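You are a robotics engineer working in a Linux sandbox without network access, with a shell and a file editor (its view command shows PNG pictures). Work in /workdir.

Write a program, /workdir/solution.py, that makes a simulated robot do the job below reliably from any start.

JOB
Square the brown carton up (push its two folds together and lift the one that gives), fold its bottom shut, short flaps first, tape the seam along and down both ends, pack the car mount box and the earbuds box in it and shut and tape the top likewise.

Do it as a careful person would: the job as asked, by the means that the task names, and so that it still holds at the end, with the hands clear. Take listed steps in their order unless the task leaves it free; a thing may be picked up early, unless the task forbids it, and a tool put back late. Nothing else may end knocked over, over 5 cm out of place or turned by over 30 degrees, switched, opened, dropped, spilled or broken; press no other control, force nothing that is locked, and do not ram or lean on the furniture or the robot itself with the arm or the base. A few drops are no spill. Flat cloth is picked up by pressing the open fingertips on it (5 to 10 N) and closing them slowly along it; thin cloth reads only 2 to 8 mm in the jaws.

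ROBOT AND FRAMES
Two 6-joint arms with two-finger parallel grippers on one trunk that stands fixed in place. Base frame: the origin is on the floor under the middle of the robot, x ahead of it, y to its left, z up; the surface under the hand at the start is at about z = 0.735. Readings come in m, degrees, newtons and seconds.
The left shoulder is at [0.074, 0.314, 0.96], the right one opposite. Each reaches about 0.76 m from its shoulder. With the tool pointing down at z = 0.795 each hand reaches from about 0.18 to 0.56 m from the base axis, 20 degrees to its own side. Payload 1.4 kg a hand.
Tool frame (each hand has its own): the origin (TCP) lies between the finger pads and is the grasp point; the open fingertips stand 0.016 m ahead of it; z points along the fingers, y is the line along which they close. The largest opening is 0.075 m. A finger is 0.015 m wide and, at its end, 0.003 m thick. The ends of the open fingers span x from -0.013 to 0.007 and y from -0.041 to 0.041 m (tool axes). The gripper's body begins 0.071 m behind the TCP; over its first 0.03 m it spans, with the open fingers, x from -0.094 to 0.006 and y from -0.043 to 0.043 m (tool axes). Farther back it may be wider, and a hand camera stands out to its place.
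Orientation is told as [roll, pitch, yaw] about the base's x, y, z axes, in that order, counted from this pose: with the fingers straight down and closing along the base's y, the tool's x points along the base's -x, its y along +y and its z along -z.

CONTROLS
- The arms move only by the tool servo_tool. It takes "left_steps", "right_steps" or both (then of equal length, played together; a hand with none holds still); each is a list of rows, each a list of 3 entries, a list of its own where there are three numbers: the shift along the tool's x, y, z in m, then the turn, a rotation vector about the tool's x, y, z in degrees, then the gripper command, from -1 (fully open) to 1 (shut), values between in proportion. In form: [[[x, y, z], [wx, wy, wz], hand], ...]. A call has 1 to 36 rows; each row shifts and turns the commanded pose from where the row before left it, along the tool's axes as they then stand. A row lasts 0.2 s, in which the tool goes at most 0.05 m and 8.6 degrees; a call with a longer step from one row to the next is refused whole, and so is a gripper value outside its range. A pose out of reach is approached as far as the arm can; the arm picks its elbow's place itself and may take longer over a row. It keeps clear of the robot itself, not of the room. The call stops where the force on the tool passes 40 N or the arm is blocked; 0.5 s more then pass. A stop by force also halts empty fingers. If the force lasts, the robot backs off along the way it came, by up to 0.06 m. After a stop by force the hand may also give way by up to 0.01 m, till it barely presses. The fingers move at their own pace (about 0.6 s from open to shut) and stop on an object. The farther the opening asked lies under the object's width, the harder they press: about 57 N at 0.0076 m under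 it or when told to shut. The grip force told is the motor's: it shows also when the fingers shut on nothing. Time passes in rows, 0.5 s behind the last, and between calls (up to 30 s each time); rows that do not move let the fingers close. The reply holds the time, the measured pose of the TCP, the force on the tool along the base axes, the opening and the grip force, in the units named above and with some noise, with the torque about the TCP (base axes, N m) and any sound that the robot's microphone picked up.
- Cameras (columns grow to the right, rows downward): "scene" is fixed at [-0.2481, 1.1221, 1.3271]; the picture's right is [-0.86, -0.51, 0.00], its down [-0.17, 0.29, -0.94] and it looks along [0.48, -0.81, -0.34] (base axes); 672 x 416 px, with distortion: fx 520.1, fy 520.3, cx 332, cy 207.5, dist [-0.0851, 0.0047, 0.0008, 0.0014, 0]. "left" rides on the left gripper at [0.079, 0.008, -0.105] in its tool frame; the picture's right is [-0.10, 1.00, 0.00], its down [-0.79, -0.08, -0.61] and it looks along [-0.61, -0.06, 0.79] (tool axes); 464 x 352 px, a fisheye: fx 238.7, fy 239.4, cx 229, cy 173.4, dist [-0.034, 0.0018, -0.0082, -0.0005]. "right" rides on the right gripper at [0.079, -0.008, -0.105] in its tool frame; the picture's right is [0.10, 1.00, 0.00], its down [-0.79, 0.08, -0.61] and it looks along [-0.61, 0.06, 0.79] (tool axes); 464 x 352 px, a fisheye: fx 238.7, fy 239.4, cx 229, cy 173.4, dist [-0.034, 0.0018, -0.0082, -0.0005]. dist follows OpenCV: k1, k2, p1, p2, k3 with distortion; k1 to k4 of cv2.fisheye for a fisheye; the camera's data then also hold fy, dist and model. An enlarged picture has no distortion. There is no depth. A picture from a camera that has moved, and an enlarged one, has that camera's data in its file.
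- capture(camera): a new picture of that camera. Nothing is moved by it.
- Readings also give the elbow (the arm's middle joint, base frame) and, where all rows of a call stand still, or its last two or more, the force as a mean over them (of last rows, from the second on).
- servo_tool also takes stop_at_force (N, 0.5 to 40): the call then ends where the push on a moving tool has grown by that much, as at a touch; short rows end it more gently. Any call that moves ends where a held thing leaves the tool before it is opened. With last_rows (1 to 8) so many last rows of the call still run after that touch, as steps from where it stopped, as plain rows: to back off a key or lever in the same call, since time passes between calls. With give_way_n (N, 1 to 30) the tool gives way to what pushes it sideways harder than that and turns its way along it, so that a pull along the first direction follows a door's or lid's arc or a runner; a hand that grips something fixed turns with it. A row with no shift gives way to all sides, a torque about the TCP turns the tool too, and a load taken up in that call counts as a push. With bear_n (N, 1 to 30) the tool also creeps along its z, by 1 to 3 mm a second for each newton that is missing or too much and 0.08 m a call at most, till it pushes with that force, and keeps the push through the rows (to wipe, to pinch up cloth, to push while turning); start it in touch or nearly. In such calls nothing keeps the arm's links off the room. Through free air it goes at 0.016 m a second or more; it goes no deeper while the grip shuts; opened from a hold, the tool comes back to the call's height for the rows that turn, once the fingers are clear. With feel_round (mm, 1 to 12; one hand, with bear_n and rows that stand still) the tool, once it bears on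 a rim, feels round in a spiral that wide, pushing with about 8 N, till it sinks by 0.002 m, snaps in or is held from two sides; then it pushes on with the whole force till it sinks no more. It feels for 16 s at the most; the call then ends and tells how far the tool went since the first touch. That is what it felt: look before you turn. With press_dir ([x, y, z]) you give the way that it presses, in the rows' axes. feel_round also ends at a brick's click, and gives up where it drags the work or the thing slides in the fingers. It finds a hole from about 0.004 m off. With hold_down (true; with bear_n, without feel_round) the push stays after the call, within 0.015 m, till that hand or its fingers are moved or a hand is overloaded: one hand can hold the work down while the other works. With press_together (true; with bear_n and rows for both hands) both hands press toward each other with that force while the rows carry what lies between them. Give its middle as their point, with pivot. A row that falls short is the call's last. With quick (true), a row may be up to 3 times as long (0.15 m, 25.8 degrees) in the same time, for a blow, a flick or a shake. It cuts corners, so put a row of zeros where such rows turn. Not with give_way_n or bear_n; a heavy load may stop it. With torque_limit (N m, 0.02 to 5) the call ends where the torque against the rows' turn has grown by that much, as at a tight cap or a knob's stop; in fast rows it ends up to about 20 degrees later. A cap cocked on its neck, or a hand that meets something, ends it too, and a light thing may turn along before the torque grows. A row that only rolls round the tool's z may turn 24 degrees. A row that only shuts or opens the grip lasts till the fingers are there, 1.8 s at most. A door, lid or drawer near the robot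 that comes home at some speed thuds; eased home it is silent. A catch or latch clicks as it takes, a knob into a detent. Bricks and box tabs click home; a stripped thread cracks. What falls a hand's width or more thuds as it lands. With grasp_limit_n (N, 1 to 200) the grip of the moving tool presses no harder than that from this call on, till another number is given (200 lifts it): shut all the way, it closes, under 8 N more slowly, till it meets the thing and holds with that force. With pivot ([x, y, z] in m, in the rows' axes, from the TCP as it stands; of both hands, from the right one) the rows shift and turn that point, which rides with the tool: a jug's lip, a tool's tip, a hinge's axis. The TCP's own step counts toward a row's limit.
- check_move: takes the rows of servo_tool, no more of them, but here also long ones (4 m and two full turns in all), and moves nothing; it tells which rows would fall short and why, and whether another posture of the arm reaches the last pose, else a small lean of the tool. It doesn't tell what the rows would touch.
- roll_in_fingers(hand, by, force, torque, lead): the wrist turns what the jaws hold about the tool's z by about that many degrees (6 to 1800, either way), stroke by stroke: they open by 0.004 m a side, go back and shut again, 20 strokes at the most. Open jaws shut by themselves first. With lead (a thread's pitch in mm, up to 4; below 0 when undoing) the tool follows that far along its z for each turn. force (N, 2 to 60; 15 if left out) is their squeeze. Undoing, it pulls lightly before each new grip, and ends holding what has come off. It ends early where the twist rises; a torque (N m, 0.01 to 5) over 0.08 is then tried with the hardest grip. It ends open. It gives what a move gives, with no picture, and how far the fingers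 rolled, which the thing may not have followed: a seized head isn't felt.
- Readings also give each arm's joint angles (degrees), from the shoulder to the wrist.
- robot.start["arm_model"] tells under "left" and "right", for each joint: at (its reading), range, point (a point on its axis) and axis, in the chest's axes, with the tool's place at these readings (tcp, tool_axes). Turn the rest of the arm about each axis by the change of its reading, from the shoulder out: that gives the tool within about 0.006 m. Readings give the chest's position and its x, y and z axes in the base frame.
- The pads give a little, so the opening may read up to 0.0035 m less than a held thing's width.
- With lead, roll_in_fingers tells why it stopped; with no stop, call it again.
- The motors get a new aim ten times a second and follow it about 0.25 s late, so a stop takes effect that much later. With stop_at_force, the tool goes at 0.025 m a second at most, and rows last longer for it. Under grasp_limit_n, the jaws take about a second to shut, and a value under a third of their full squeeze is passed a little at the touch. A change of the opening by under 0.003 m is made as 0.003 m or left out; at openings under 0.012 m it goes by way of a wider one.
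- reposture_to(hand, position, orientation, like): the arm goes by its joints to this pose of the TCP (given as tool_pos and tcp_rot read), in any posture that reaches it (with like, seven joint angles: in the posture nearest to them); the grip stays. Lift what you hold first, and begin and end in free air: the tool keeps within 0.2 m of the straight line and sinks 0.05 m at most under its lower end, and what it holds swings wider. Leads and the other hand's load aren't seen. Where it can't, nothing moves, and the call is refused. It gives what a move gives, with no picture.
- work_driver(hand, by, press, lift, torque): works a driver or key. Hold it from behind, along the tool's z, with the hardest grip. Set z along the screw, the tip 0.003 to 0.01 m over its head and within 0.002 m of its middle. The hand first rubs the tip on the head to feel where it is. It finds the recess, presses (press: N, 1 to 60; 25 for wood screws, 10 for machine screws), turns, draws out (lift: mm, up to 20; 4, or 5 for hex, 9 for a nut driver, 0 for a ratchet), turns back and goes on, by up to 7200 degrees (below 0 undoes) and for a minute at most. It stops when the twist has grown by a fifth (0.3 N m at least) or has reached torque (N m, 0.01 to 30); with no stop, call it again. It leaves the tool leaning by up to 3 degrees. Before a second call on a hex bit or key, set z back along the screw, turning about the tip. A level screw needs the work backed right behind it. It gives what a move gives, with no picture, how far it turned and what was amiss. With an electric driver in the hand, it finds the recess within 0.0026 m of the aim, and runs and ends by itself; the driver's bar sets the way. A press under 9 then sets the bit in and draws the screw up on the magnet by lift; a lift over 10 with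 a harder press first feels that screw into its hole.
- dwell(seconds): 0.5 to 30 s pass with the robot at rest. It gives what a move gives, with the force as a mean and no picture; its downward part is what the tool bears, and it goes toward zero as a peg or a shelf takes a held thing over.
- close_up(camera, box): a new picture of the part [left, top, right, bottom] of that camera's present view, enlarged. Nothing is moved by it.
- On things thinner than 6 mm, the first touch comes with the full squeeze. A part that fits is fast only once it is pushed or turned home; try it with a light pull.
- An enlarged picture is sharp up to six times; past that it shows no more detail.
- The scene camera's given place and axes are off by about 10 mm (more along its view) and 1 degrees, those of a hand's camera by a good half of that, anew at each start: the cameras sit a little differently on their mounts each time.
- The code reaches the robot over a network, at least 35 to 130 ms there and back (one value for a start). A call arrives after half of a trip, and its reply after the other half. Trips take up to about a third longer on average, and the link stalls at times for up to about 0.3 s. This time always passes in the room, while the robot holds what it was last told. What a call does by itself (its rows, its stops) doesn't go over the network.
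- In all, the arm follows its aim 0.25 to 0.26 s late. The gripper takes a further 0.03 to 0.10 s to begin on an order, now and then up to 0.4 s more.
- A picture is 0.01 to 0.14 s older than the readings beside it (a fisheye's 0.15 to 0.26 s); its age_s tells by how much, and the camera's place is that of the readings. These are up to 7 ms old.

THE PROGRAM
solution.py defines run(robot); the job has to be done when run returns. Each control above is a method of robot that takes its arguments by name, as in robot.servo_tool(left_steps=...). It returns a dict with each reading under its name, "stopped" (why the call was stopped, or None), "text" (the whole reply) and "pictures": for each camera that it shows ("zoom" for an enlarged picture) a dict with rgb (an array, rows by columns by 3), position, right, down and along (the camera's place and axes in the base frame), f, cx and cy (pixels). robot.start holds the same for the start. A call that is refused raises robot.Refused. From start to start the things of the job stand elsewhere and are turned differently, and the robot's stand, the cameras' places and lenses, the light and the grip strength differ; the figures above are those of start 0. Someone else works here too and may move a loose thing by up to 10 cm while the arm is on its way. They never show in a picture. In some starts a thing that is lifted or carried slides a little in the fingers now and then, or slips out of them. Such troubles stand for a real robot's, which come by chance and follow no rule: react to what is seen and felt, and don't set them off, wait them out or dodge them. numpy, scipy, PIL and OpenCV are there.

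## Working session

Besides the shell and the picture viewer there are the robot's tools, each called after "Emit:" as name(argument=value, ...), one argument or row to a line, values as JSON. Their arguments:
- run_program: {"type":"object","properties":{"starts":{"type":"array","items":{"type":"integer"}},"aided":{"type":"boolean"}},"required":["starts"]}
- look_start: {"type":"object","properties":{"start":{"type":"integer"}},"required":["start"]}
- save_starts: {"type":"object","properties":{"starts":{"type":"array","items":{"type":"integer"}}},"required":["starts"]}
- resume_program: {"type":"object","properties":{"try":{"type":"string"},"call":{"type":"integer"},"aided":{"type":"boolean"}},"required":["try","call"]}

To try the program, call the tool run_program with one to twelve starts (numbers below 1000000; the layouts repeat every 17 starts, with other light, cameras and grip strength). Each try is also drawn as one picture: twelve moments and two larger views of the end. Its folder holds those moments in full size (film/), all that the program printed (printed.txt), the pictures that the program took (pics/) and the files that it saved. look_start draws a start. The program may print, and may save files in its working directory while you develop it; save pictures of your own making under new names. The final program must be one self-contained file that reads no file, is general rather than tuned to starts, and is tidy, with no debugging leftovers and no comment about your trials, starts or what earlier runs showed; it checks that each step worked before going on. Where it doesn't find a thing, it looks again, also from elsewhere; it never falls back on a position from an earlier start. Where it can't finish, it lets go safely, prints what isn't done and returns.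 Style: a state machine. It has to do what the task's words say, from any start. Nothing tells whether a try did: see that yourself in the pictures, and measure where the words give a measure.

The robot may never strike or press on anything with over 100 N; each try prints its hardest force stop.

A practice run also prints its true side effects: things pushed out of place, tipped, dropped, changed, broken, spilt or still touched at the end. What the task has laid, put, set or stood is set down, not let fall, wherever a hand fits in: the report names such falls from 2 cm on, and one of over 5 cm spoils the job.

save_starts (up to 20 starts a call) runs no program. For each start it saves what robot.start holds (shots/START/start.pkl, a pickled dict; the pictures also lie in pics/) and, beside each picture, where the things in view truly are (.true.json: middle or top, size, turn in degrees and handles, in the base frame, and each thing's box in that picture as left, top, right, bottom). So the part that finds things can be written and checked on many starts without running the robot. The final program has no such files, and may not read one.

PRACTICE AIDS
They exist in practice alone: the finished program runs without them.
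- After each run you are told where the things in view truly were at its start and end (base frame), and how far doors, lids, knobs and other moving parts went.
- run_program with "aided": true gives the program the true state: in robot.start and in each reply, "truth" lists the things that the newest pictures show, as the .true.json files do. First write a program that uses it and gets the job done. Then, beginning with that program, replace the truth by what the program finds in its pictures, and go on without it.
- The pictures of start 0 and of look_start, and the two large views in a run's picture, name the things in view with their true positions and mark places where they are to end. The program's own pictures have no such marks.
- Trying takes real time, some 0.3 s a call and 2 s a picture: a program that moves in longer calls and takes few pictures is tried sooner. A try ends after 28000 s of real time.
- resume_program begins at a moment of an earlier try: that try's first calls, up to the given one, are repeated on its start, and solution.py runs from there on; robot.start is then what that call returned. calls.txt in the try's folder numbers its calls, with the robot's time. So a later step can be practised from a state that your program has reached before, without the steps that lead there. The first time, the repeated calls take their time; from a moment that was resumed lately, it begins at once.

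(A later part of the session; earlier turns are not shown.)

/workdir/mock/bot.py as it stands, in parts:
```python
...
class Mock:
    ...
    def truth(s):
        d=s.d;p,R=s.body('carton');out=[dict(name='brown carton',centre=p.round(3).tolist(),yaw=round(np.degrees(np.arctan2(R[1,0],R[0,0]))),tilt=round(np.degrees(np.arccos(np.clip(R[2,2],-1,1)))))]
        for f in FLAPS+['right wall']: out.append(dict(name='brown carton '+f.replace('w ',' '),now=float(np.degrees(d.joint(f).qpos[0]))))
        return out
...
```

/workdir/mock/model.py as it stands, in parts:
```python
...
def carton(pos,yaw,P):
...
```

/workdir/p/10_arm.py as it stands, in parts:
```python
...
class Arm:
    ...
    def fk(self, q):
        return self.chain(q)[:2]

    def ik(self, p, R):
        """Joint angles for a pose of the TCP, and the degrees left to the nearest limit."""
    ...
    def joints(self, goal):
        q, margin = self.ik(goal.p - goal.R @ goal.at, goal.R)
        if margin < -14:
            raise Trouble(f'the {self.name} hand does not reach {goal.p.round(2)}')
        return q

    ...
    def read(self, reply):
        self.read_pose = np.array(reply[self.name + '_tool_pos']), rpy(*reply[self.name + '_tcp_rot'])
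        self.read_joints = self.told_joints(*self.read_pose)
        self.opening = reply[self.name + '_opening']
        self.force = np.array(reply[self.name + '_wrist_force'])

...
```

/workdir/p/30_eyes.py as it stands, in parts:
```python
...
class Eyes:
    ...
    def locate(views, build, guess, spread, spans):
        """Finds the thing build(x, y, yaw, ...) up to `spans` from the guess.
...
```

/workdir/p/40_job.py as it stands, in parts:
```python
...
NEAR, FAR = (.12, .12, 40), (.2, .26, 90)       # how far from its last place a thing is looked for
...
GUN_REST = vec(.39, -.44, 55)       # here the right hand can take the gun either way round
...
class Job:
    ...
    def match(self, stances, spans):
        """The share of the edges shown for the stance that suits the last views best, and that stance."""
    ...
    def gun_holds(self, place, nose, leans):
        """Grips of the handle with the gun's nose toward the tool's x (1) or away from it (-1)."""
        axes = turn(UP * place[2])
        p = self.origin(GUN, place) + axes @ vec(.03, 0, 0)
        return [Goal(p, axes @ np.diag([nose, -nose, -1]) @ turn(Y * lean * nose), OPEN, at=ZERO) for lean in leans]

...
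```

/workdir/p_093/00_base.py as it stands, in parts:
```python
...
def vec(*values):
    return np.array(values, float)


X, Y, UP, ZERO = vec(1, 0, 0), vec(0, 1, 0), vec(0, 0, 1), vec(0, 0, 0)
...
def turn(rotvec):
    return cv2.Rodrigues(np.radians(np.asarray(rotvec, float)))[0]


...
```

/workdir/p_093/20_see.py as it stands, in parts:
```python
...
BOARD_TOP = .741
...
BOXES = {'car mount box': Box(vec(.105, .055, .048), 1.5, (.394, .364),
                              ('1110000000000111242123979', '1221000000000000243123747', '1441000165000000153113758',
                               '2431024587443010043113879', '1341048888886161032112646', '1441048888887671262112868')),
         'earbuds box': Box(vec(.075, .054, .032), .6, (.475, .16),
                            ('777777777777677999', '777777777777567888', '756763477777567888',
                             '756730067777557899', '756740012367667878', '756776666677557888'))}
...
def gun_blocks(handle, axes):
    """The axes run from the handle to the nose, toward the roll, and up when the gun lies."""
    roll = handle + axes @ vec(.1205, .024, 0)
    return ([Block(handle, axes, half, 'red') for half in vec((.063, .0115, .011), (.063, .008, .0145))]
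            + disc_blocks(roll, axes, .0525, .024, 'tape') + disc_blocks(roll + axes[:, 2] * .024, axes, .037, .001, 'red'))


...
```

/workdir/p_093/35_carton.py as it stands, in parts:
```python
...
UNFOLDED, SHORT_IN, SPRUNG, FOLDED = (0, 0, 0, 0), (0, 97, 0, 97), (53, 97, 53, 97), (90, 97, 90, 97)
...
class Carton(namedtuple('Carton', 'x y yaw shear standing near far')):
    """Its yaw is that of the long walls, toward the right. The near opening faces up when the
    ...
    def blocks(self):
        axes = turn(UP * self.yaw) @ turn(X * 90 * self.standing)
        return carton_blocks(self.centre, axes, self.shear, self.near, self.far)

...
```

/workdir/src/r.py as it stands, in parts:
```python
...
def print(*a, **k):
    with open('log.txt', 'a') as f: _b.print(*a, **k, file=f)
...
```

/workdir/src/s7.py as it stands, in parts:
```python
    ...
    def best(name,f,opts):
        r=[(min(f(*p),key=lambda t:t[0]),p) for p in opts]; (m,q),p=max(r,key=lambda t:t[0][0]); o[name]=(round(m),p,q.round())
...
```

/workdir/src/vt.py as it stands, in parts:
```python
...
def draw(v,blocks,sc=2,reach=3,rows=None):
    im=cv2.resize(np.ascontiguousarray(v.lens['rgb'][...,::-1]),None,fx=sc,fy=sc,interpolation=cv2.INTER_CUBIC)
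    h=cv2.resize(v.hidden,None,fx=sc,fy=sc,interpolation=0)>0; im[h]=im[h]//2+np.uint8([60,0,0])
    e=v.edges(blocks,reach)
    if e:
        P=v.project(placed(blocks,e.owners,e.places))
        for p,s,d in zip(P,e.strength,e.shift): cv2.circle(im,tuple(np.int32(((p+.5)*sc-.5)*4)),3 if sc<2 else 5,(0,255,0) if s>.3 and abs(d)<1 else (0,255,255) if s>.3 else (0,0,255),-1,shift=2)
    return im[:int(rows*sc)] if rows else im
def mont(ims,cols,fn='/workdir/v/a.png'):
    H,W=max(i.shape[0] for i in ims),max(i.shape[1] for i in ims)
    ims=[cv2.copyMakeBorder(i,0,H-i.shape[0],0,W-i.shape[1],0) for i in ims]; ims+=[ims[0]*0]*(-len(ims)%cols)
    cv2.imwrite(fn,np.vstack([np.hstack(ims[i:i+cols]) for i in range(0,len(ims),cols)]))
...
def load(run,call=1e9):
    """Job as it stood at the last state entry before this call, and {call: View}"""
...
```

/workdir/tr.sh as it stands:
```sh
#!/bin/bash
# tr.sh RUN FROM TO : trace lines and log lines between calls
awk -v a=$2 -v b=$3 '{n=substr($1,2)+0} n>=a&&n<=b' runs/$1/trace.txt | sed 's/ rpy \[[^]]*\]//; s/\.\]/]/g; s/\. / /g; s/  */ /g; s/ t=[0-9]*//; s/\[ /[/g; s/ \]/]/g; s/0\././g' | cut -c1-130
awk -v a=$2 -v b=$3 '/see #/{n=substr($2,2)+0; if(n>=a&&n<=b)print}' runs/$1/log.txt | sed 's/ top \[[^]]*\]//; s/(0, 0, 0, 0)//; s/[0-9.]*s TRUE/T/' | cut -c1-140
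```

```bash
cd /workdir; cp -r p p_095; cat > /tmp/t1.py <<'E'
exec(open('src/vt.py').read())
UPENDED = turn(-Y * 20.5) @ turn(-X * 90)
ims=[]
for run,c0 in (('095_start35',203),('095_start36',258),('095_start25',601)):
    job,V=load(run,c0)
    vs=[V[c] for c in sorted(V) if c0<c<c0+15 and V[c].arm is job.right][-4:]
    T=[t for v in vs for k,t in v.truth.items() if 'gun' in k][0]
    print(run,[v.call for v in vs],T.get('handles'),T.get('yaw'))
    for n in (1,2,3,4):
        for nm,S,h in (('ly',np.eye(3),.029),('up',UPENDED,.033),('dn',turn(X*180),.025)):
            t=time.time()
            x,q=job.eyes.locate(vs[:n],lambda x,y,yaw,z: gun_blocks(vec(x,y,z),turn(UP*yaw)@S),(.42,-.3,0,BOARD_TOP+h),[.008],(.26,.4,175))
            print('  ',n,nm,x,'%.2f'%q,'%.1fs'%(time.time()-t))
            if nm=='up': best=x
    ims+=[draw(v,gun_blocks(vec(best[0],best[1],best[3]),turn(UP*best[2])@UPENDED),1,rows=270) for v in vs]
mont(ims,4)
E
python3 /tmp/t1.py
```

```text
095_start35 [210, 212, 214, 216] [[0.452, -0.477, 0.773]] 84.0
   1 ly [  0.532  -0.423 135.279   0.77 ] 0.41 2.9s
   1 up [ 0.435 -0.477 84.08   0.776] 0.81 1.6s
   1 dn [  0.587  -0.407 163.806   0.766] 0.38 2.7s
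   2 ly [ 0.42 -0.3   0.    0.77] 0.00 4.8s
   2 up [ 0.435 -0.477 84.391  0.776] 0.85 3.0s
   2 dn [ 0.443 -0.48  64.474  0.766] 0.46 5.2s
   3 ly [ 0.42 -0.3   0.    0.77] 0.00 7.3s
   3 up [ 0.438 -0.476 84.575  0.774] 0.83 4.8s
   3 dn [ 0.444 -0.48  65.974  0.765] 0.41 7.4s
   4 ly [ 0.308 -0.363 -6.93   0.77 ] 0.41 10.8s
   4 up [ 0.434 -0.476 83.939  0.777] 0.84 6.4s
   4 dn [ 0.42  -0.3    0.     0.766] 0.00 10.8s
095_start36 [265, 267, 269, 271] [[0.428, -0.459, 0.773]] 84.0
   1 ly [ 0.42 -0.3   0.    0.77] 0.00 3.1s
   1 up [ 0.421 -0.447 84.751  0.776] 0.82 1.9s
   1 dn [   0.562   -0.256 -133.303    0.766] 0.44 3.3s
   2 ly [ 0.42 -0.3   0.    0.77] 0.00 6.1s
   2 up [ 0.422 -0.448 84.965  0.776] 0.84 3.8s
   2 dn [ 0.428 -0.453 69.511  0.766] 0.39 6.5s
   3 ly [ 0.42 -0.3   0.    0.77] 0.00 8.6s
   3 up [ 0.425 -0.447 85.607  0.773] 0.80 5.7s
   3 dn [ 0.43  -0.448 69.348  0.766] 0.39 8.2s
   4 ly [ 0.42 -0.3   0.    0.77] 0.00 10.2s
   4 up [ 0.425 -0.446 85.581  0.774] 0.81 6.6s
   4 dn [ 0.42  -0.3    0.     0.766] 0.00 10.2s
095_start25 [608, 610, 612, 614] [[0.506, -0.525, 0.773]] 96.0
   1 ly [ 0.503 -0.537 66.453  0.769] 0.46 3.0s
   1 up [ 0.499 -0.53  96.47   0.774] 0.84 1.8s
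   1 dn [ 0.42  -0.3    0.     0.766] 0.00 2.8s
   2 ly [ 0.499 -0.542 72.04   0.77 ] 0.39 5.2s
   2 up [ 0.496 -0.527 96.509  0.778] 0.89 2.3s
   2 dn [ 0.51  -0.532 72.567  0.765] 0.48 5.3s
   3 ly [ 0.42 -0.3   0.    0.77] 0.00 8.2s
   3 up [ 0.496 -0.527 96.55   0.778] 0.80 4.9s
   3 dn [ 0.508 -0.538 67.373  0.766] 0.42 7.3s
   4 ly [ 0.42 -0.3   0.    0.77] 0.00 9.2s
   4 up [ 0.496 -0.526 96.367  0.779] 0.84 6.5s
   4 dn [ 0.51  -0.531 66.967  0.767] 0.42 10.7s
```

View /workdir/v/a.png

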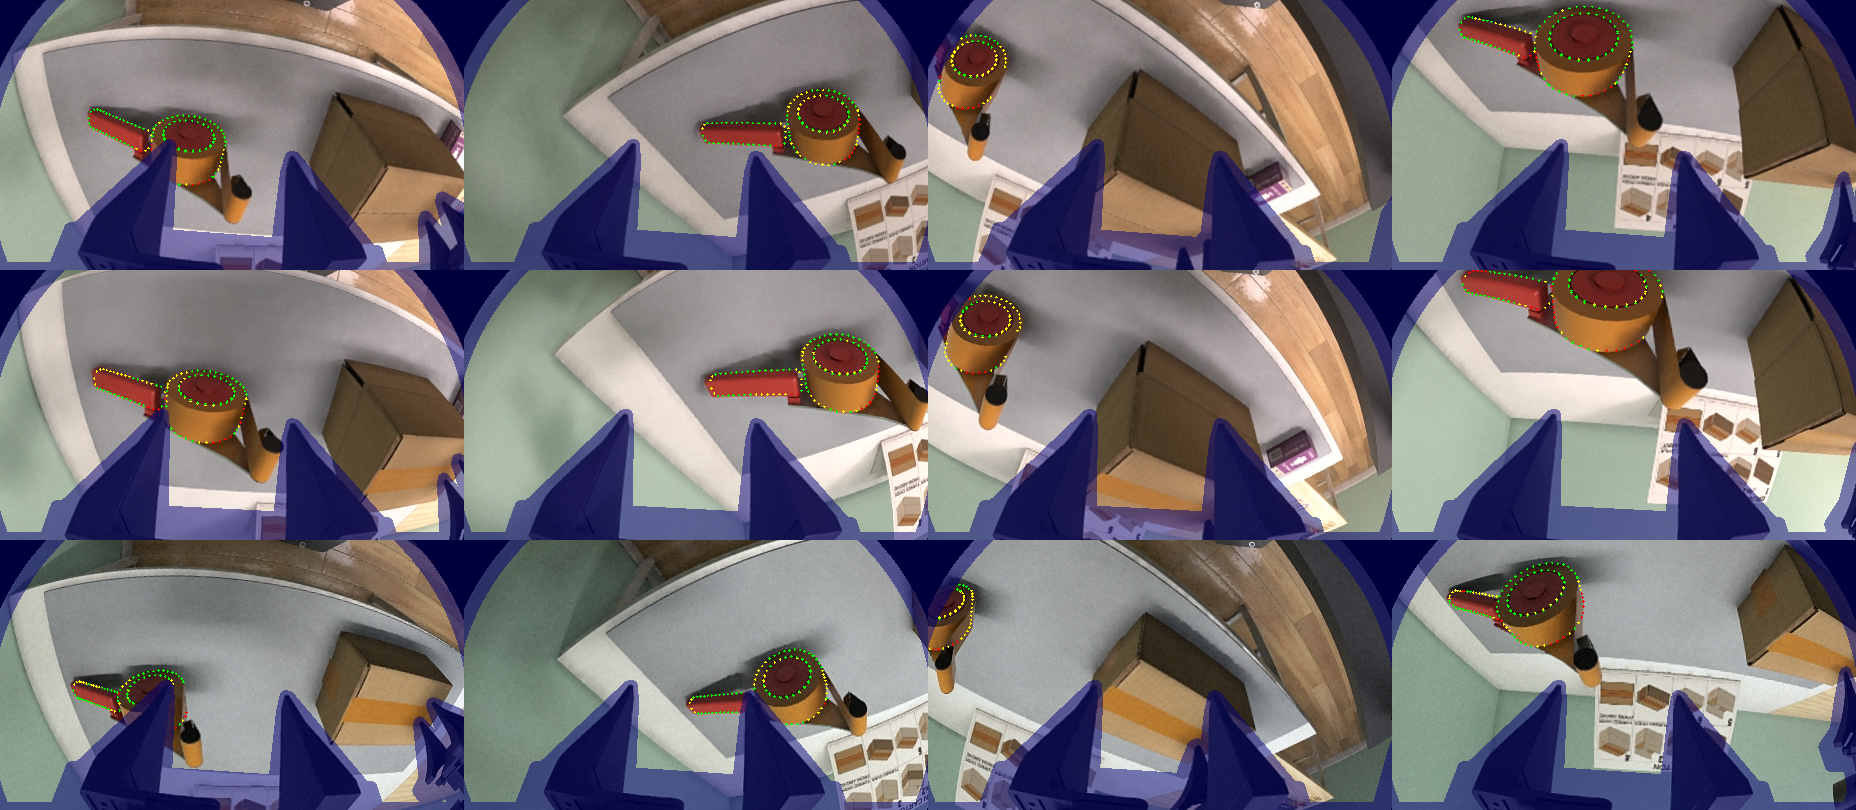

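```bash
cd /workdir; grep -n "TEXT\|!! reach" runs/095_start25/log.txt | cut -c1-330; ./tr.sh 095_start25 484 490; echo; grep -c "reach" runs/095*/log.txt; grep -h "!! reach" runs/095_start{14,23,28,41}/log.txt | head -20
```

```text
88:!! reach left [0.462 0.169 0.986] [  78.  -24. -161.] [  -5.    9.  124.    9.   14. -117.] 0.7
89:!! reach left [0.462 0.167 0.962] [  78.  -24. -161.] [  -5.   12.  128.    2.   14. -116.] 1.9
130:TEXT 800.9 ["right hand out of reach, approached as far as the arm can: row 1 (row 1: the arm can't take that pose from this posture; short by 0.0 m and 4.0 degrees)"]
147:TEXT 893.5 ["right hand out of reach, approached as far as the arm can: row 1 (row 1: the arm can't take that pose from this posture; short by 0.0 m and 3.0 degrees)"]
#484 let_go:1145 r n=3 p [.387 -.44 .792] err [-3 0 2] rot [-0 0 -0] F [-0 -1 -2] o .022 L14/4
#485 let_go:1146 r n=3 p [.392 -.438 .778] err [2 2 8] rot [1 -2 -0] F [-1 0 1] o .022 L7/2
#486 let_go:1149 r n=1 p [.391 -.439 .773] err [1 1 3] rot [1 -1 -0] F [-2 -1 5] o .022 L15/3
#488 let_go:1150 r n=4 p [.392 -.44 .774] err [2 0 4] rot [1 -2 -0] F [-0 -0 1] o .075 L0/0
#489 lift_clear:1730 l n=1 p [.312 .394 .959] err [0 0 -0] rot [0 -0 -0] F [2 -1 0] o .045 L4/0
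#490 lift_clear:1732 l n=4 p [.315 .395 1.024] err [7 3 -0] rot [1 -2 0] F [-3 -2 -2] o .045 L2/0

runs/095_start12/log.txt:5
runs/095_start14/log.txt:0
runs/095_start21/log.txt:0
runs/095_start22/log.txt:15
runs/095_start23/log.txt:1
runs/095_start25/log.txt:6
runs/095_start28/log.txt:1
runs/095_start30/log.txt:3
runs/095_start32/log.txt:2
runs/095_start35/log.txt:0
runs/095_start36/log.txt:0
runs/095_start41/log.txt:2
!! reach left [0.462 0.169 0.986] [  78.  -24. -161.] [  -5.    5.  128.    9.   14. -117.] 1.1
!! reach left [0.462 0.169 0.986] [  78.  -24. -161.] [  -5.    7.  127.    8.   14. -116.] 1.8
!! reach left [0.462 0.166 0.956] [  78.  -24. -161.] [  -5.   12.  128.    1.   15. -116.] 1.9
!! reach left [0.462 0.169 0.986] [  78.  -24. -161.] [  -5.    8.  124.   10.   14. -117.] 0.5
```

```bash
cd /workdir; awk '/call 341/,/call 430/' runs/095_start32/log.txt | cut -c1-170 | head -70; ./tr.sh 095_start32 342 356 | grep " l "
```

```text
== pack t=590 call 341
  spot #344 car mount box [ 0.299  0.211 31.   ] ([0.298, 0.204, 0.765], 120.0)
  spot #346 car mount box [ 0.299  0.212 30.   ] ([0.287, 0.18, 0.765], 121.0)
  spot #348 car mount box [ 0.278  0.162 33.   ] ([0.275, 0.155, 0.765], 122.0)
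  spot #351 car mount box [ 0.277  0.16  32.   ] ([0.275, 0.155, 0.765], 122.0)
  spot #353 car mount box [ 0.277  0.161 32.   ] ([0.275, 0.155, 0.765], 122.0)
STOPPED 603.3 stopped in row 1 (left hand): the force on the tool passed its limit at 45 N (the readings are from after the stop); the commanded pose is now the measured 
TROUBLE t=603 call 354 stopped in row 1 (left hand): the force on the tool passed its limit at 45 N (the readings are from after the stop); the commanded pose is now the 
pack: stopped in row 1 (left hand): the force on the tool passed its limit at 45 N (the readings are from after the stop); the commanded pose is now the measured one
  see #364 q=0.79 (0.417 0.026 yaw -90 sh 90 UP (0, 0, 0, 0)) 1.1s TRUE [0.413 0.018 0.793] yaw 89 top [ 0. -0.  1.] wall 90 {'kb': 91, 'fb': 91, 'ft': 1, 'lb': 100, 'lt'
== make_room t=614 call 364
  spot #366 car mount box [ 0.278  0.164 33.   ] ([0.275, 0.155, 0.765], 122.0)
  spot #368 car mount box [ 0.273  0.163 33.   ] ([0.275, 0.155, 0.765], 122.0)
STOPPED 621.0 stopped in row 1 (left hand): the force on the tool passed its limit at 52 N (the readings are from after the stop); the commanded pose is now the measured 
TROUBLE t=621 call 369 stopped in row 1 (left hand): the force on the tool passed its limit at 52 N (the readings are from after the stop); the commanded pose is now the 
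make_room: stopped in row 1 (left hand): the force on the tool passed its limit at 52 N (the readings are from after the stop); the commanded pose is now the measured one
== make_room t=630 call 376
  spot #378 car mount box [ 0.276  0.16  33.   ] ([0.275, 0.155, 0.765], 122.0)
  spot #380 car mount box [ 0.277  0.164 30.   ] ([0.275, 0.155, 0.765], 122.0)
  spot #382 car mount box [ 0.277  0.163 31.   ] ([0.275, 0.155, 0.765], 122.0)
  spot #393 car mount box [ 0.297  0.214 29.   ] ([0.297, 0.203, 0.765], 120.0)
== pack t=646 call 393
  spot #396 car mount box [ 0.296  0.21  31.   ] ([0.297, 0.203, 0.765], 120.0)
  spot #398 car mount box [ 0.298  0.21  31.   ] ([0.297, 0.203, 0.765], 120.0)
  spot #400 car mount box [ 0.299  0.21  31.   ] ([0.297, 0.203, 0.765], 120.0)
  hold #406 car mount box px 9497 same 0.84
  see #408 q=0.85 (0.422 0.022 yaw -91 sh 90 UP (0, 0, 0, 0)) 0.7s TRUE [0.419 0.012 0.793] yaw 88 top [-0.  0.  1.] wall 90 {'kb': 91, 'fb': 91, 'ft': 4, 'lb': 100, 'lt'
  hold #411 car mount box px 9497 same 0.79
TROUBLE t=671 call 412 the left hand is held up
pack: the left hand is held up
  spot #424 car mount box [ 0.279  0.203 31.   ] ([0.277, 0.192, 0.765], 120.0)
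  see #430 q=0.81 (0.411 0.019 yaw -91 sh 89 UP (0, 0, 0, 0)) 1.0s TRUE [0.407 0.012 0.793] yaw 89 top [-0.  0.  1.] wall 90 {'kb': 91, 'fb': 91, 'ft': 2, 'lb': 100, 'lt'
== make_room t=692 call 430
#342 rest:1182 l n=9 p [.339 .299 .976] err [-2 -1 1] rot [-0 0 -0] F [1 -0 0] o .075 L6/1
#343 approach:1097 l n=5 p [.285 .205 .872] err [0 0 -1] rot [0 -0 -0] F [-1 1 1] o .075 L4/0
#345 approach:1097 l n=2 p [.28 .2 .832] err [0 0 -0] rot [0 -0 -0] F [0 0 2] o .075 L4/0
#347 approach:1097 l n=1 p [.275 .198 .801] err [-2 -0 -0] rot [-0 0 0] F [0 0 1] o .075 L3/0
#349 approach:1100 l n=3 p [.283 .2 .872] err [-0 -2 -0] rot [-0 -0 -0] F [-1 0 -2] o .075 L7/0
#350 approach:1097 l n=2 p [.262 .149 .873] err [-0 -3 0] rot [-0 -0 0] F [3 -1 0] o .075 L1/0
#352 approach:1097 l n=2 p [.261 .147 .858] err [4 -1 26] rot [-1 -1 1] F [-5 9 24] o .074 L29/2
#354 approach:1097 l n=1 p [.259 .148 .86] err [4 1 59] rot [-1 -1 1] F [-3 2 5] o .074 L0/0
#355 lift_clear:1730 l n=1 p [.259 .146 .86] err [0 -2 -0] rot [-0 -0 -0] F [-2 3 5] o .074 L3/0
#356 lift_clear:1732 l n=7 p [.261 .151 .977] err [-1 -1 -3] rot [-0 -0 0] F [-0 -1 -3] o .075 L9/0
```

```bash
cd /workdir; ./tr.sh 095_start32 400 414 | grep " l "; grep -n "!! reach" runs/095_start32/log.txt; ./tr.sh 095_start32 436 452 | grep " l ";  cat > /tmp/t2.py <<'E'
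exec(open('src/vt.py').read())
job,V=load('095_start25',443)
a=job.right; print('offset',a.offset,a.shift)
g=job.gun_holds(GUN_REST,1,[25])[0]; print(a.ik(g.p,g.R))
for l in (10,20,30,40):
    g=job.gun_holds(GUN_REST,-1,[l])[0]; print(l,a.ik(g.p,g.R))
job,V=load('095_start32',393)
for c in (400,402,403,406,411):
    if c in V: print(c,{k:(t['centre'],t.get('yaw')) for k,t in V[c].truth.items() if 'car m' in k or 'top flap' in k})
ims=[cv2.resize(V[c].lens['rgb'][...,::-1],None,fx=1.3,fy=1.3) for c in sorted(V) if 399<c<413]
mont(ims,3)
E
python3 /tmp/t2.py
```

```text
#401 pick:1108 l n=4 p [.272 .194 .763] err [-1 0 -0] rot [-0 -0 0] F [-0 0 2] o .075 L4/0
#402 pick:1109 l n=6 p [.27 .194 .762] err [-3 -0 -1] rot [-0 0 -0] F [-0 1 1] o .054 L2/0
#404 pack:1691 l n=4 p [.268 .193 .862] err [-2 -1 0] rot [-0 -0 -0] F [1 -0 -4] o .054 L9/1
#405 pack:1692 l n=6 p [.36 .252 .971] err [0 2 1] rot [-0 -0 0] F [3 -1 -1] o .054 L9/1
#410 pack:1697 l n=8 p [.407 .026 .971] err [-1 0 1] rot [-0 -0 -0] F [-4 4 -6] o .054 L4/0
#412 pack:1699 l n=4 p [.413 .025 .918] err [4 -1 28] rot [-2 -3 -0] F [-1 1 7] o .054 L30/3
#413 lift_clear:1730 l n=3 p [.377 .026 .932] err [1 1 3] rot [-0 -0 0] F [-0 -0 -2] o .054 L14/1
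#414 lift_clear:1732 l n=4 p [.376 .027 .98] err [-0 2 -0] rot [0 0 0] F [-5 5 -5] o .054 L3/0
85:!! reach left [0.462 0.166 0.956] [  78.  -24. -161.] [  -5.   10.  131.    0.   15. -116.] 1.9
86:!! reach left [0.462 0.169 0.986] [  78.  -24. -161.] [  -5.    6.  127.   10.   14. -118.] 0.4
#436 approach:1097 l n=1 p [.257 .183 .802] err [-0 -1 2] rot [-0 -0 0] F [1 1 1] o .075 L5/1
#438 pick:1108 l n=4 p [.254 .182 .763] err [0 0 0] rot [-0 0 0] F [0 1 2] o .075 L6/0
#439 pick:1109 l n=6 p [.251 .183 .761] err [-3 1 -2] rot [0 1 -0] F [-1 0 0] o .054 L3/0
#441 pack:1691 l n=4 p [.251 .184 .862] err [-0 1 1] rot [-0 0 0] F [-0 -0 -4] o .054 L8/1
#442 pack:1692 l n=6 p [.36 .249 .97] err [0 -1 -0] rot [0 -0 0] F [0 -1 -4] o .054 L10/2
#447 pack:1697 l n=8 p [.403 .019 .971] err [-0 -1 1] rot [-0 -0 -0] F [-4 5 -5] o .054 L3/1
#449 pack:1699 l n=4 p [.406 .02 .891] err [3 0 1] rot [-0 -1 0] F [3 -4 0] o .054 L4/0
#450 pack:1700 l n=6 p [.404 .019 .78] err [1 -1 0] rot [-0 0 0] F [-3 3 -1] o .054 L3/0
#451 let_go:1145 l n=1 p [.404 .02 .765] err [1 0 -0] rot [-0 -0 0] F [-3 2 -1] o .054 L3/0
#452 let_go:1146 l n=3 p [.4 .017 .757] err [-3 -3 13] rot [-1 1 0] F [3 -2 6] o .054 L18/0
offset [ 0.002 -0.172  0.018  2.091  3.703 -0.086] [ 0.003  0.001 -0.001]
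(array([-36.379,  38.328, 114.311,  28.004,  65.008,  88.479]), np.float64(29.521358652464997))
10 (array([-16.566,  34.494, 109.025,  33.29 ,  80.518, -71.301]), np.float64(46.698705937958124))
20 (array([-21.109,  32.756, 112.165,  30.085,  70.609, -75.255]), np.float64(42.74526977939101))
30 (array([-25.76 ,  32.511, 114.228,  27.964,  60.428, -79.362]), np.float64(38.63846757588878))
40 (array([-30.315,  33.819, 115.104,  27.156,  50.16 , -83.893]), np.float64(34.10662091616514))
400 {'car mount box': ([0.297, 0.203, 0.765], 120.0), 'right top flap': ([0.422, 0.123, 0.878], None), 'front top flap': ([0.345, 0.014, 0.882], None), 'left top flap': ([0.416, -0.099, 0.878], None), 'back top flap': ([0.496, 0.01, 0.882], None)}
403 {'car mount box': ([0.296, 0.203, 0.765], 120.0), 'right top flap': ([0.422, 0.123, 0.878], None), 'front top flap': ([0.345, 0.014, 0.882], None), 'left top flap': ([0.416, -0.099, 0.878], None)}
406 {'car mount box': ([0.344, 0.242, 0.993], 89.0), 'right top flap': ([0.422, 0.123, 0.878], None), 'left top flap': ([0.416, -0.099, 0.878], None), 'front top flap': ([0.345, 0.014, 0.882], None), 'back top flap': ([0.496, 0.01, 0.882], None)}
411 {'car mount box': ([0.389, 0.018, 0.994], 89.0), 'front top flap': ([0.345, 0.014, 0.882], None), 'right top flap': ([0.422, 0.123, 0.878], None), 'left top flap': ([0.416, -0.099, 0.878], None), 'back top flap': ([0.496, 0.01, 0.882], None)}
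```

View /workdir/v/a.png

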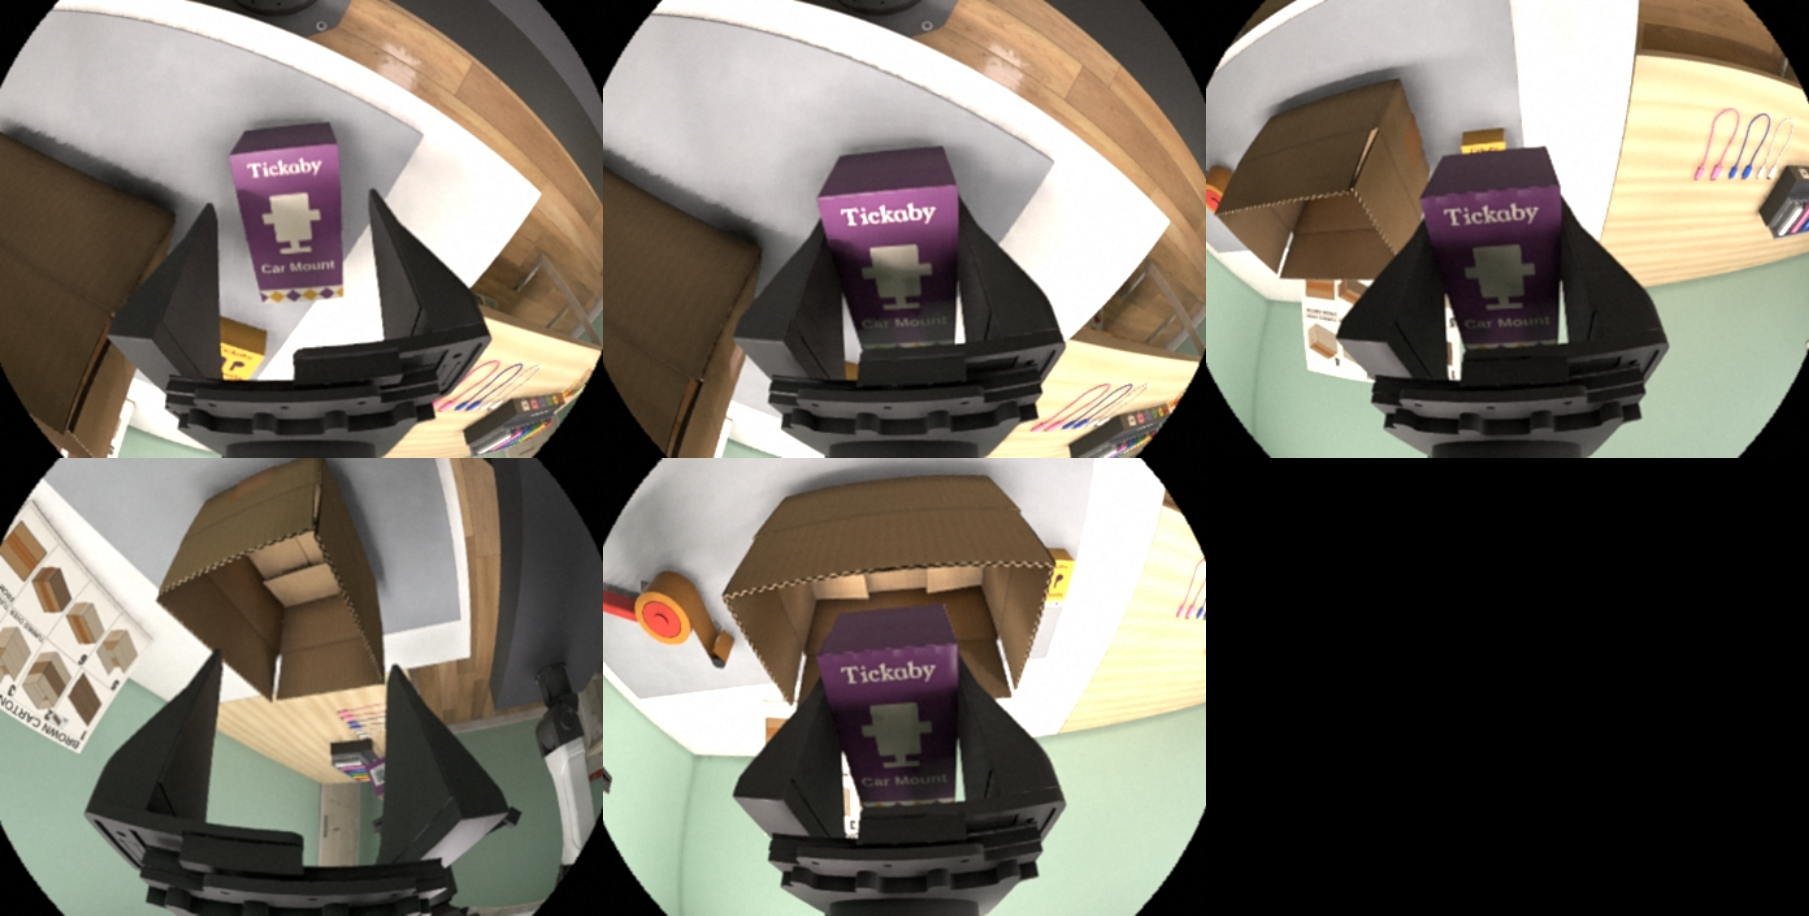

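```bash
cd /workdir; cat > /tmp/t3.py <<'E'
exec(open('src/vt.py').read())
import re
from multiprocessing import Pool
def one(d):
    out=[]
    L=pickle.load(open(d+'/states.pkl','rb')); SH={s['call']:s for s in pickle.load(open(d+'/shots.pkl','rb'))}
    for i,s in enumerate(L[:-1]):
        if s['state']!='pack': continue
        job,V=load(d.split('/')[-1],s['call'])
        cs=[c for c in SH if s['call']<c<L[i+1]['call'] and 'held' in SH[c] and SH[c]['arm']=='left']
        if len(cs)<2: continue
        v=V[cs[1]]; name,at,axes,m=SH[cs[1]]['held']; mask=np.unpackbits(m)[:v.hidden.size].reshape(v.hidden.shape)
        v.hidden|=cv2.dilate(mask,np.ones((9,9),np.uint8))
        job.views=[v]; q,c=job.match([job.carton],NEAR)
        a=job.left; p,R=a.fk(v.joints[a]+a.offset); box=p+R@(at+axes@(UP*BOXES[name].size[2]/2))
        T=v.truth
        ks=[k for k in ('left top flap','right top flap') if k in T]
        if len(ks)<2 or name not in T: out.append((d[-7:],name[:3],'no truth',q)); continue
        tc=np.mean([T[k]['pivot'] for k in ks],0); tb=vec(*T[name]['centre'])
        true=(tb-tc)[:2]*1000
        out.append('%s %s q %.2f true off %s  err(new) %s err(old) %s dyaw %.0f sh %.0f'%(d[-7:],name[:3],q,true.round(),((box-c.top)[:2]*1000-true).round(),((box-job.carton.top)[:2]*1000-true).round(),c.yaw-job.carton.yaw,c.shear))
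    return out
with Pool(8) as P:
    for o in P.map(one,sorted(glob.glob('runs/09[45]_start*'))):
        for l in o: print(l)
E
python3 /tmp/t3.py
```

```text
Still running in the background as job /tmp/bash_jobs.1000/33099077fc6a (pid 17608).
```

```bash
kill -- -$(cat /tmp/bash_jobs.1000/33099077fc6a/pid); cd /workdir; nproc; sed -i 's/^with Pool(8) as P:/if 1:/; s/P.map(one,/map(one,/' /tmp/t3.py; timeout 300 python3 /tmp/t3.py
```

```text
2
start17 car q 0.85 true off [-16.  -2.]  err(new) [-2.  2.] err(old) [-1.  0.] dyaw -0 sh 90
start17 ear q 0.85 true off [-8.  2.]  err(new) [-10.   2.] err(old) [-6. -1.] dyaw -0 sh 90
start12 car q 0.88 true off [-24.  -5.]  err(new) [3. 1.] err(old) [6. 5.] dyaw -1 sh 91
start12 ear q 0.93 true off [-16.  -1.]  err(new) [-1.  0.] err(old) [0. 2.] dyaw -2 sh 90
start14 car q 0.91 true off [-20.  -2.]  err(new) [-2.  1.] err(old) [4. 1.] dyaw -0 sh 90
start14 ear q 0.94 true off [-20.   3.]  err(new) [-1. -1.] err(old) [ 4. -2.] dyaw -1 sh 90
start21 car q 0.76 true off [-21.  -1.]  err(new) [1. 1.] err(old) [ 1. -0.] dyaw 0 sh 91
start21 ear q 0.78 true off [-20.  11.]  err(new) [-1. -4.] err(old) [  5. -11.] dyaw -1 sh 90
start23 car q 0.90 true off [-20.  -2.]  err(new) [ 0. -0.] err(old) [3. 1.] dyaw -0 sh 89
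start23 ear q 0.91 true off [-15.   2.]  err(new) [0. 1.] err(old) [ 1. -2.] dyaw -0 sh 89
start25 car q 0.90 true off [-13.   1.]  err(new) [-4.  3.] err(old) [-3.  1.] dyaw -1 sh 90
start25 ear q 0.94 true off [-15.   2.]  err(new) [-2.  2.] err(old) [-0.  0.] dyaw -1 sh 90
start28 car q 0.87 true off [-20.   2.]  err(new) [ 1. -1.] err(old) [2. 1.] dyaw -1 sh 89
start28 ear q 0.87 true off [-14.   4.]  err(new) [-4.  1.] err(old) [-2. -1.] dyaw -1 sh 89
start30 car q 0.93 true off [-16.  -2.]  err(new) [-5. -0.] err(old) [-0.  3.] dyaw 1 sh 88
start30 ear q 0.94 true off [-13.   2.]  err(new) [-3. -1.] err(old) [-3. -1.] dyaw 0 sh 88
start32 car q 0.77 true off [-30.   6.]  err(new) [ 6. -1.] err(old) [12. -6.] dyaw -1 sh 90
start32 car q 0.88 true off [-24.  -1.]  err(new) [ 4. -0.] err(old) [6. 1.] dyaw 0 sh 90
start32 ear q 0.90 true off [-19.   1.]  err(new) [2. 2.] err(old) [ 4. -0.] dyaw 0 sh 90
start41 car q 0.85 true off [-18.  -2.]  err(new) [-4.  3.] err(old) [-0.  2.] dyaw -1 sh 90
start41 ear q 0.88 true off [-16.   1.]  err(new) [-3.  3.] err(old) [-0. -1.] dyaw -0 sh 90
```

```bash
cd /workdir; cat > /tmp/t4.py <<'E'
exec(open('src/vt.py').read())
UPENDED = turn(-Y * 20.5) @ turn(-X * 90)
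for d in sorted(glob.glob('runs/095_start*')):
    job,V=load(d.split('/')[-1],60)
    vs=[V[c] for c in sorted(V) if c<19 and V[c].arm is job.right]
    v=vs[3:4]+vs[5:6]
    T=[t for x in vs for k,t in x.truth.items() if 'gun' in k][0]
    s='%s %s %s'%(d[-7:],T['handles'][0],T['yaw'])
    for nm,S in (('ly',np.eye(3)),('up',UPENDED)):
        x,q=job.eyes.locate(v,lambda x,y,yaw,z: gun_blocks(vec(x,y,z),turn(UP*yaw)@S),(.42,-.3,0,BOARD_TOP+.029),[.008],(.26,.4,175))
        s+='  %s %s %.2f'%(nm,x[:3],q)
    print(s)
E
timeout 400 python3 /tmp/t4.py; awk '/call 149/,/call 195/' runs/095_start30/log.txt | cut -c1-140;  awk '/call 289/,/call 413/' runs/095_start30/log.txt | cut -c1-140 | grep -v HEARD.*rip
```

```text
start12 [0.297, -0.706, 0.77] 11.0  ly [ 0.3   -0.703 11.53 ] 0.93  up [ 0.304 -0.708 44.101] 0.57
start14 [0.332, -0.628, 0.77] 9.0  ly [ 0.346 -0.628  8.926] 0.92  up [ 0.328 -0.628 30.997] 0.46
start21 [0.303, -0.565, 0.77] 11.0  ly [ 0.308 -0.562 11.853] 0.93  up [ 0.308 -0.562 32.304] 0.55
start22 [0.435, -0.598, 0.77] 9.0  ly [ 0.434 -0.6   10.228] 0.88  up [ 0.428 -0.601 37.016] 0.60
start23 [0.39, -0.515, 0.77] 10.0  ly [ 0.397 -0.516 11.094] 0.87  up [ 0.393 -0.518 29.18 ] 0.65
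start25 [0.442, -0.511, 0.77] 11.0  ly [ 0.445 -0.521 11.55 ] 0.79  up [ 0.441 -0.521 28.023] 0.70
start28 [0.34, -0.529, 0.77] 10.0  ly [ 0.34  -0.53  11.083] 0.91  up [ 0.33  -0.528 31.213] 0.61
start30 [0.447, -0.621, 0.77] 11.0  ly [ 0.45  -0.62  11.534] 0.86  up [ 0.441 -0.622 38.274] 0.54
start32 [0.349, -0.612, 0.77] 10.0  ly [ 0.369 -0.604 11.636] 0.91  up [ 0.365 -0.606 39.778] 0.57
start35 [0.449, -0.529, 0.77] 10.0  ly [ 0.44  -0.535 11.318] 0.85  up [ 0.439 -0.536 30.288] 0.64
start36 [0.388, -0.463, 0.77] 9.0  ly [ 0.387 -0.456 10.857] 0.90  up [ 0.387 -0.459 31.446] 0.55
start41 [0.444, -0.477, 0.77] 10.0  ly [ 0.439 -0.474 11.163] 0.84  up [ 0.438 -0.475 26.345] 0.76
== turn_gun t=263 call 149
  spot #152 tape gun [ 0.453 -0.621 12.034] ([0.447, -0.621, 0.77], 11.0)
  spot #154 tape gun [ 0.452 -0.621 12.034] ([0.447, -0.621, 0.77], 11.0)
  spot #156 tape gun None ([0.447, -0.621, 0.77], 11.0)
  spot #159 tape gun [ 0.448 -0.621 12.001] ([0.447, -0.621, 0.77], 11.0)
  spot #161 tape gun [ 0.451 -0.623 11.654] ([0.447, -0.621, 0.77], 11.0)
  spot #163 tape gun [ 0.453 -0.62  12.012] ([0.447, -0.621, 0.77], 11.0)
  spot #165 tape gun None ([0.447, -0.621, 0.77], 11.0)
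  spot #168 tape gun [ 0.447 -0.622 11.721] ([0.447, -0.621, 0.77], 11.0)
  spot #170 tape gun [ 0.451 -0.623 11.469] ([0.447, -0.621, 0.77], 11.0)
  spot #172 tape gun [ 0.454 -0.621 11.933] ([0.447, -0.621, 0.77], 11.0)
  spot #174 tape gun None ([0.447, -0.621, 0.77], 11.0)
  spot #177 tape gun [ 0.448 -0.621 11.96 ] ([0.447, -0.621, 0.77], 11.0)
  spot #179 tape gun [ 0.452 -0.623 11.928] ([0.447, -0.621, 0.77], 11.0)
  spot #181 tape gun [ 0.453 -0.623 11.786] ([0.447, -0.621, 0.77], 11.0)
  spot #183 tape gun [ 0.454 -0.624  9.599] ([0.447, -0.621, 0.77], 11.0)
  spot #194 tape gun [ 0.389 -0.436 56.465] ([0.39, -0.447, 0.77], 55.0)
== tape t=328 call 195
== tape t=472 call 289
  see #293 q=0.56 (0.425 0.003 yaw -93 sh 90 UP (90, 97, 90, 97)) 0.5s TRUE [0.445 0.002 0.867] yaw 95 top [-0.  0. -1.] wall 88 {'kb': 90, 
  spot #296 tape gun [ 0.388 -0.441 55.18 ] ([0.391, -0.446, 0.77], 55.0)
  spot #298 tape gun [ 0.389 -0.438 56.235] ([0.391, -0.446, 0.77], 55.0)
  spot #300 tape gun [ 0.389 -0.439 56.212] ([0.391, -0.446, 0.77], 55.0)
  hold #306 tape gun px 21579 same 0.43
HEARD 521.7 snap
  spot #335 tape gun [ 0.388 -0.439 55.739] ([0.392, -0.445, 0.77], 55.0)
  see #339 q=0.73 (0.438 -0.006 yaw -84 sh 92 UP (90, 97, 90, 97)) 4.3s TRUE [ 0.444 -0.005  0.867] yaw 95 top [-0. -0. -1.] wall 88 {'kb': 
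TROUBLE t=554 call 345 the tape has not stuck
tape: the tape has not stuck
!! reach left [0.367 0.101 1.087] [  0. -24. -60.] [ 30.  17.  56.  86.  78. -28.] 1.7
!! reach left [0.365 0.105 1.102] [  3. -26. -61.] [ 30.  15.  55.  87.  80. -28.] 1.5
  see #355 q=0.61 (0.438 -0.006 yaw -84 sh 94 UP (90, 97, 90, 97)) 4.6s TRUE [ 0.444 -0.005  0.867] yaw 95 top [-0. -0. -1.] wall 88 {'kb': 
== tape t=574 call 361
  see #365 q=0.78 (0.443 0.001 yaw -84 sh 93 UP (90, 97, 90, 97)) 0.5s TRUE [ 0.447 -0.005  0.867] yaw 95 top [ 0.  0. -1.] wall 88 {'kb': 9
  spot #368 tape gun [ 0.388 -0.44  55.533] ([0.392, -0.445, 0.77], 55.0)
  spot #370 tape gun [ 0.39  -0.439 56.137] ([0.392, -0.445, 0.77], 55.0)
  spot #372 tape gun [ 0.39  -0.439 56.119] ([0.392, -0.445, 0.77], 55.0)
  hold #378 tape gun px 21847 same 0.37
HEARD 623.4 snap
  spot #407 tape gun [ 0.386 -0.439 55.524] ([0.391, -0.446, 0.77], 54.0)
  see #411 q=0.72 (0.441 -0.015 yaw -83 sh 94 UP (90, 97, 90, 97)) 5.5s TRUE [ 0.448 -0.013  0.867] yaw 96 top [ 0.  0. -1.] wall 88 {'kb': 
== turn_over t=656 call 413
```

```bash
cd /workdir; cat > /tmp/t5.py <<'E'
exec(open('src/vt.py').read())
job,V=load('095_start30',150)
ims=[]
for c in (154,156,183):
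    v=V[c]; x,q=job.eyes.locate([v],lambda x,y,yaw,z: gun_blocks(vec(x,y,z),turn(UP*yaw)),(.452,-.621,12,BOARD_TOP+.029),[.008],NEAR); print(c,x,q)
    ims.append(draw(v,gun_blocks(vec(.453,-.622,.77),turn(UP*12)),1.3,6,rows=270))
job,V=load('095_start30',290)
print(job.carton)
for c in (293,338,339):
    v=V[c]
    ims.append(draw(v,Carton(.44,0,-85,90,True,FOLDED,UNFOLDED).blocks(),1.3,rows=270))
mont(ims,3)
E
timeout 400 python3 /tmp/t5.py; grep "see #2[5-9]" runs/095_start30/log.txt | cut -c1-150
```

```text
154 [ 0.452 -0.621 12.049  0.772] 0.6666666666666666
156 [ 0.423 -0.629 10.405  0.773] 0.4625
183 [ 0.453 -0.624  9.595  0.771] 0.6329113924050633
Carton(x=np.float64(0.4312728908407612), y=np.float64(0.0012377555458638837), yaw=np.float64(-87.03609286826602), shear=np.float64(90.06458303583564), standing=True, near=(90, 97, 90, 97), far=(0, 0, 0, 0))
  see #254 q=0.86 (0.464 -0.008 yaw -14 sh 90 UP (90, 97, 90, 97)) 0.8s TRUE [ 0.472 -0.012  0.867] yaw -14 top [-0.  0. -1.] wall 88 {'kb': 91, 'fb':
  see #261 q=0.79 (0.467 0.022 yaw 33 sh 92 UP (90, 97, 90, 97)) 0.9s TRUE [0.473 0.02  0.867] yaw 33 top [-0. -0. -1.] wall 88 {'kb': 91, 'fb': 91, '
  see #268 q=0.87 (0.466 0.008 yaw 98 sh 91 UP (90, 97, 90, 97)) 1.0s TRUE [0.471 0.005 0.867] yaw 98 top [ 0. -0. -1.] wall 88 {'kb': 91, 'fb': 91, '
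  see #275 q=0.88 (0.463 0.004 yaw 88 sh 90 UP (90, 97, 90, 97)) 0.1s TRUE [0.469 0.003 0.867] yaw 87 top [-0.  0. -1.] wall 88 {'kb': 91, 'fb': 91, '
  see #282 q=0.70 (0.438 0.010 yaw 43 sh 90 UP (90, 97, 90, 97)) 0.9s TRUE [0.446 0.011 0.867] yaw 43 top [-0.  0. -1.] wall 88 {'kb': 90, 'fb': 91, '
  see #289 q=0.63 (0.431 0.001 yaw 93 sh 90 UP (90, 97, 90, 97)) 0.9s TRUE [0.443 0.002 0.867] yaw 95 top [ 0.  0. -1.] wall 88 {'kb': 90, 'fb': 91, '
  see #293 q=0.56 (0.425 0.003 yaw -93 sh 90 UP (90, 97, 90, 97)) 0.5s TRUE [0.445 0.002 0.867] yaw 95 top [-0.  0. -1.] wall 88 {'kb': 90, 'kt': -1, 
```

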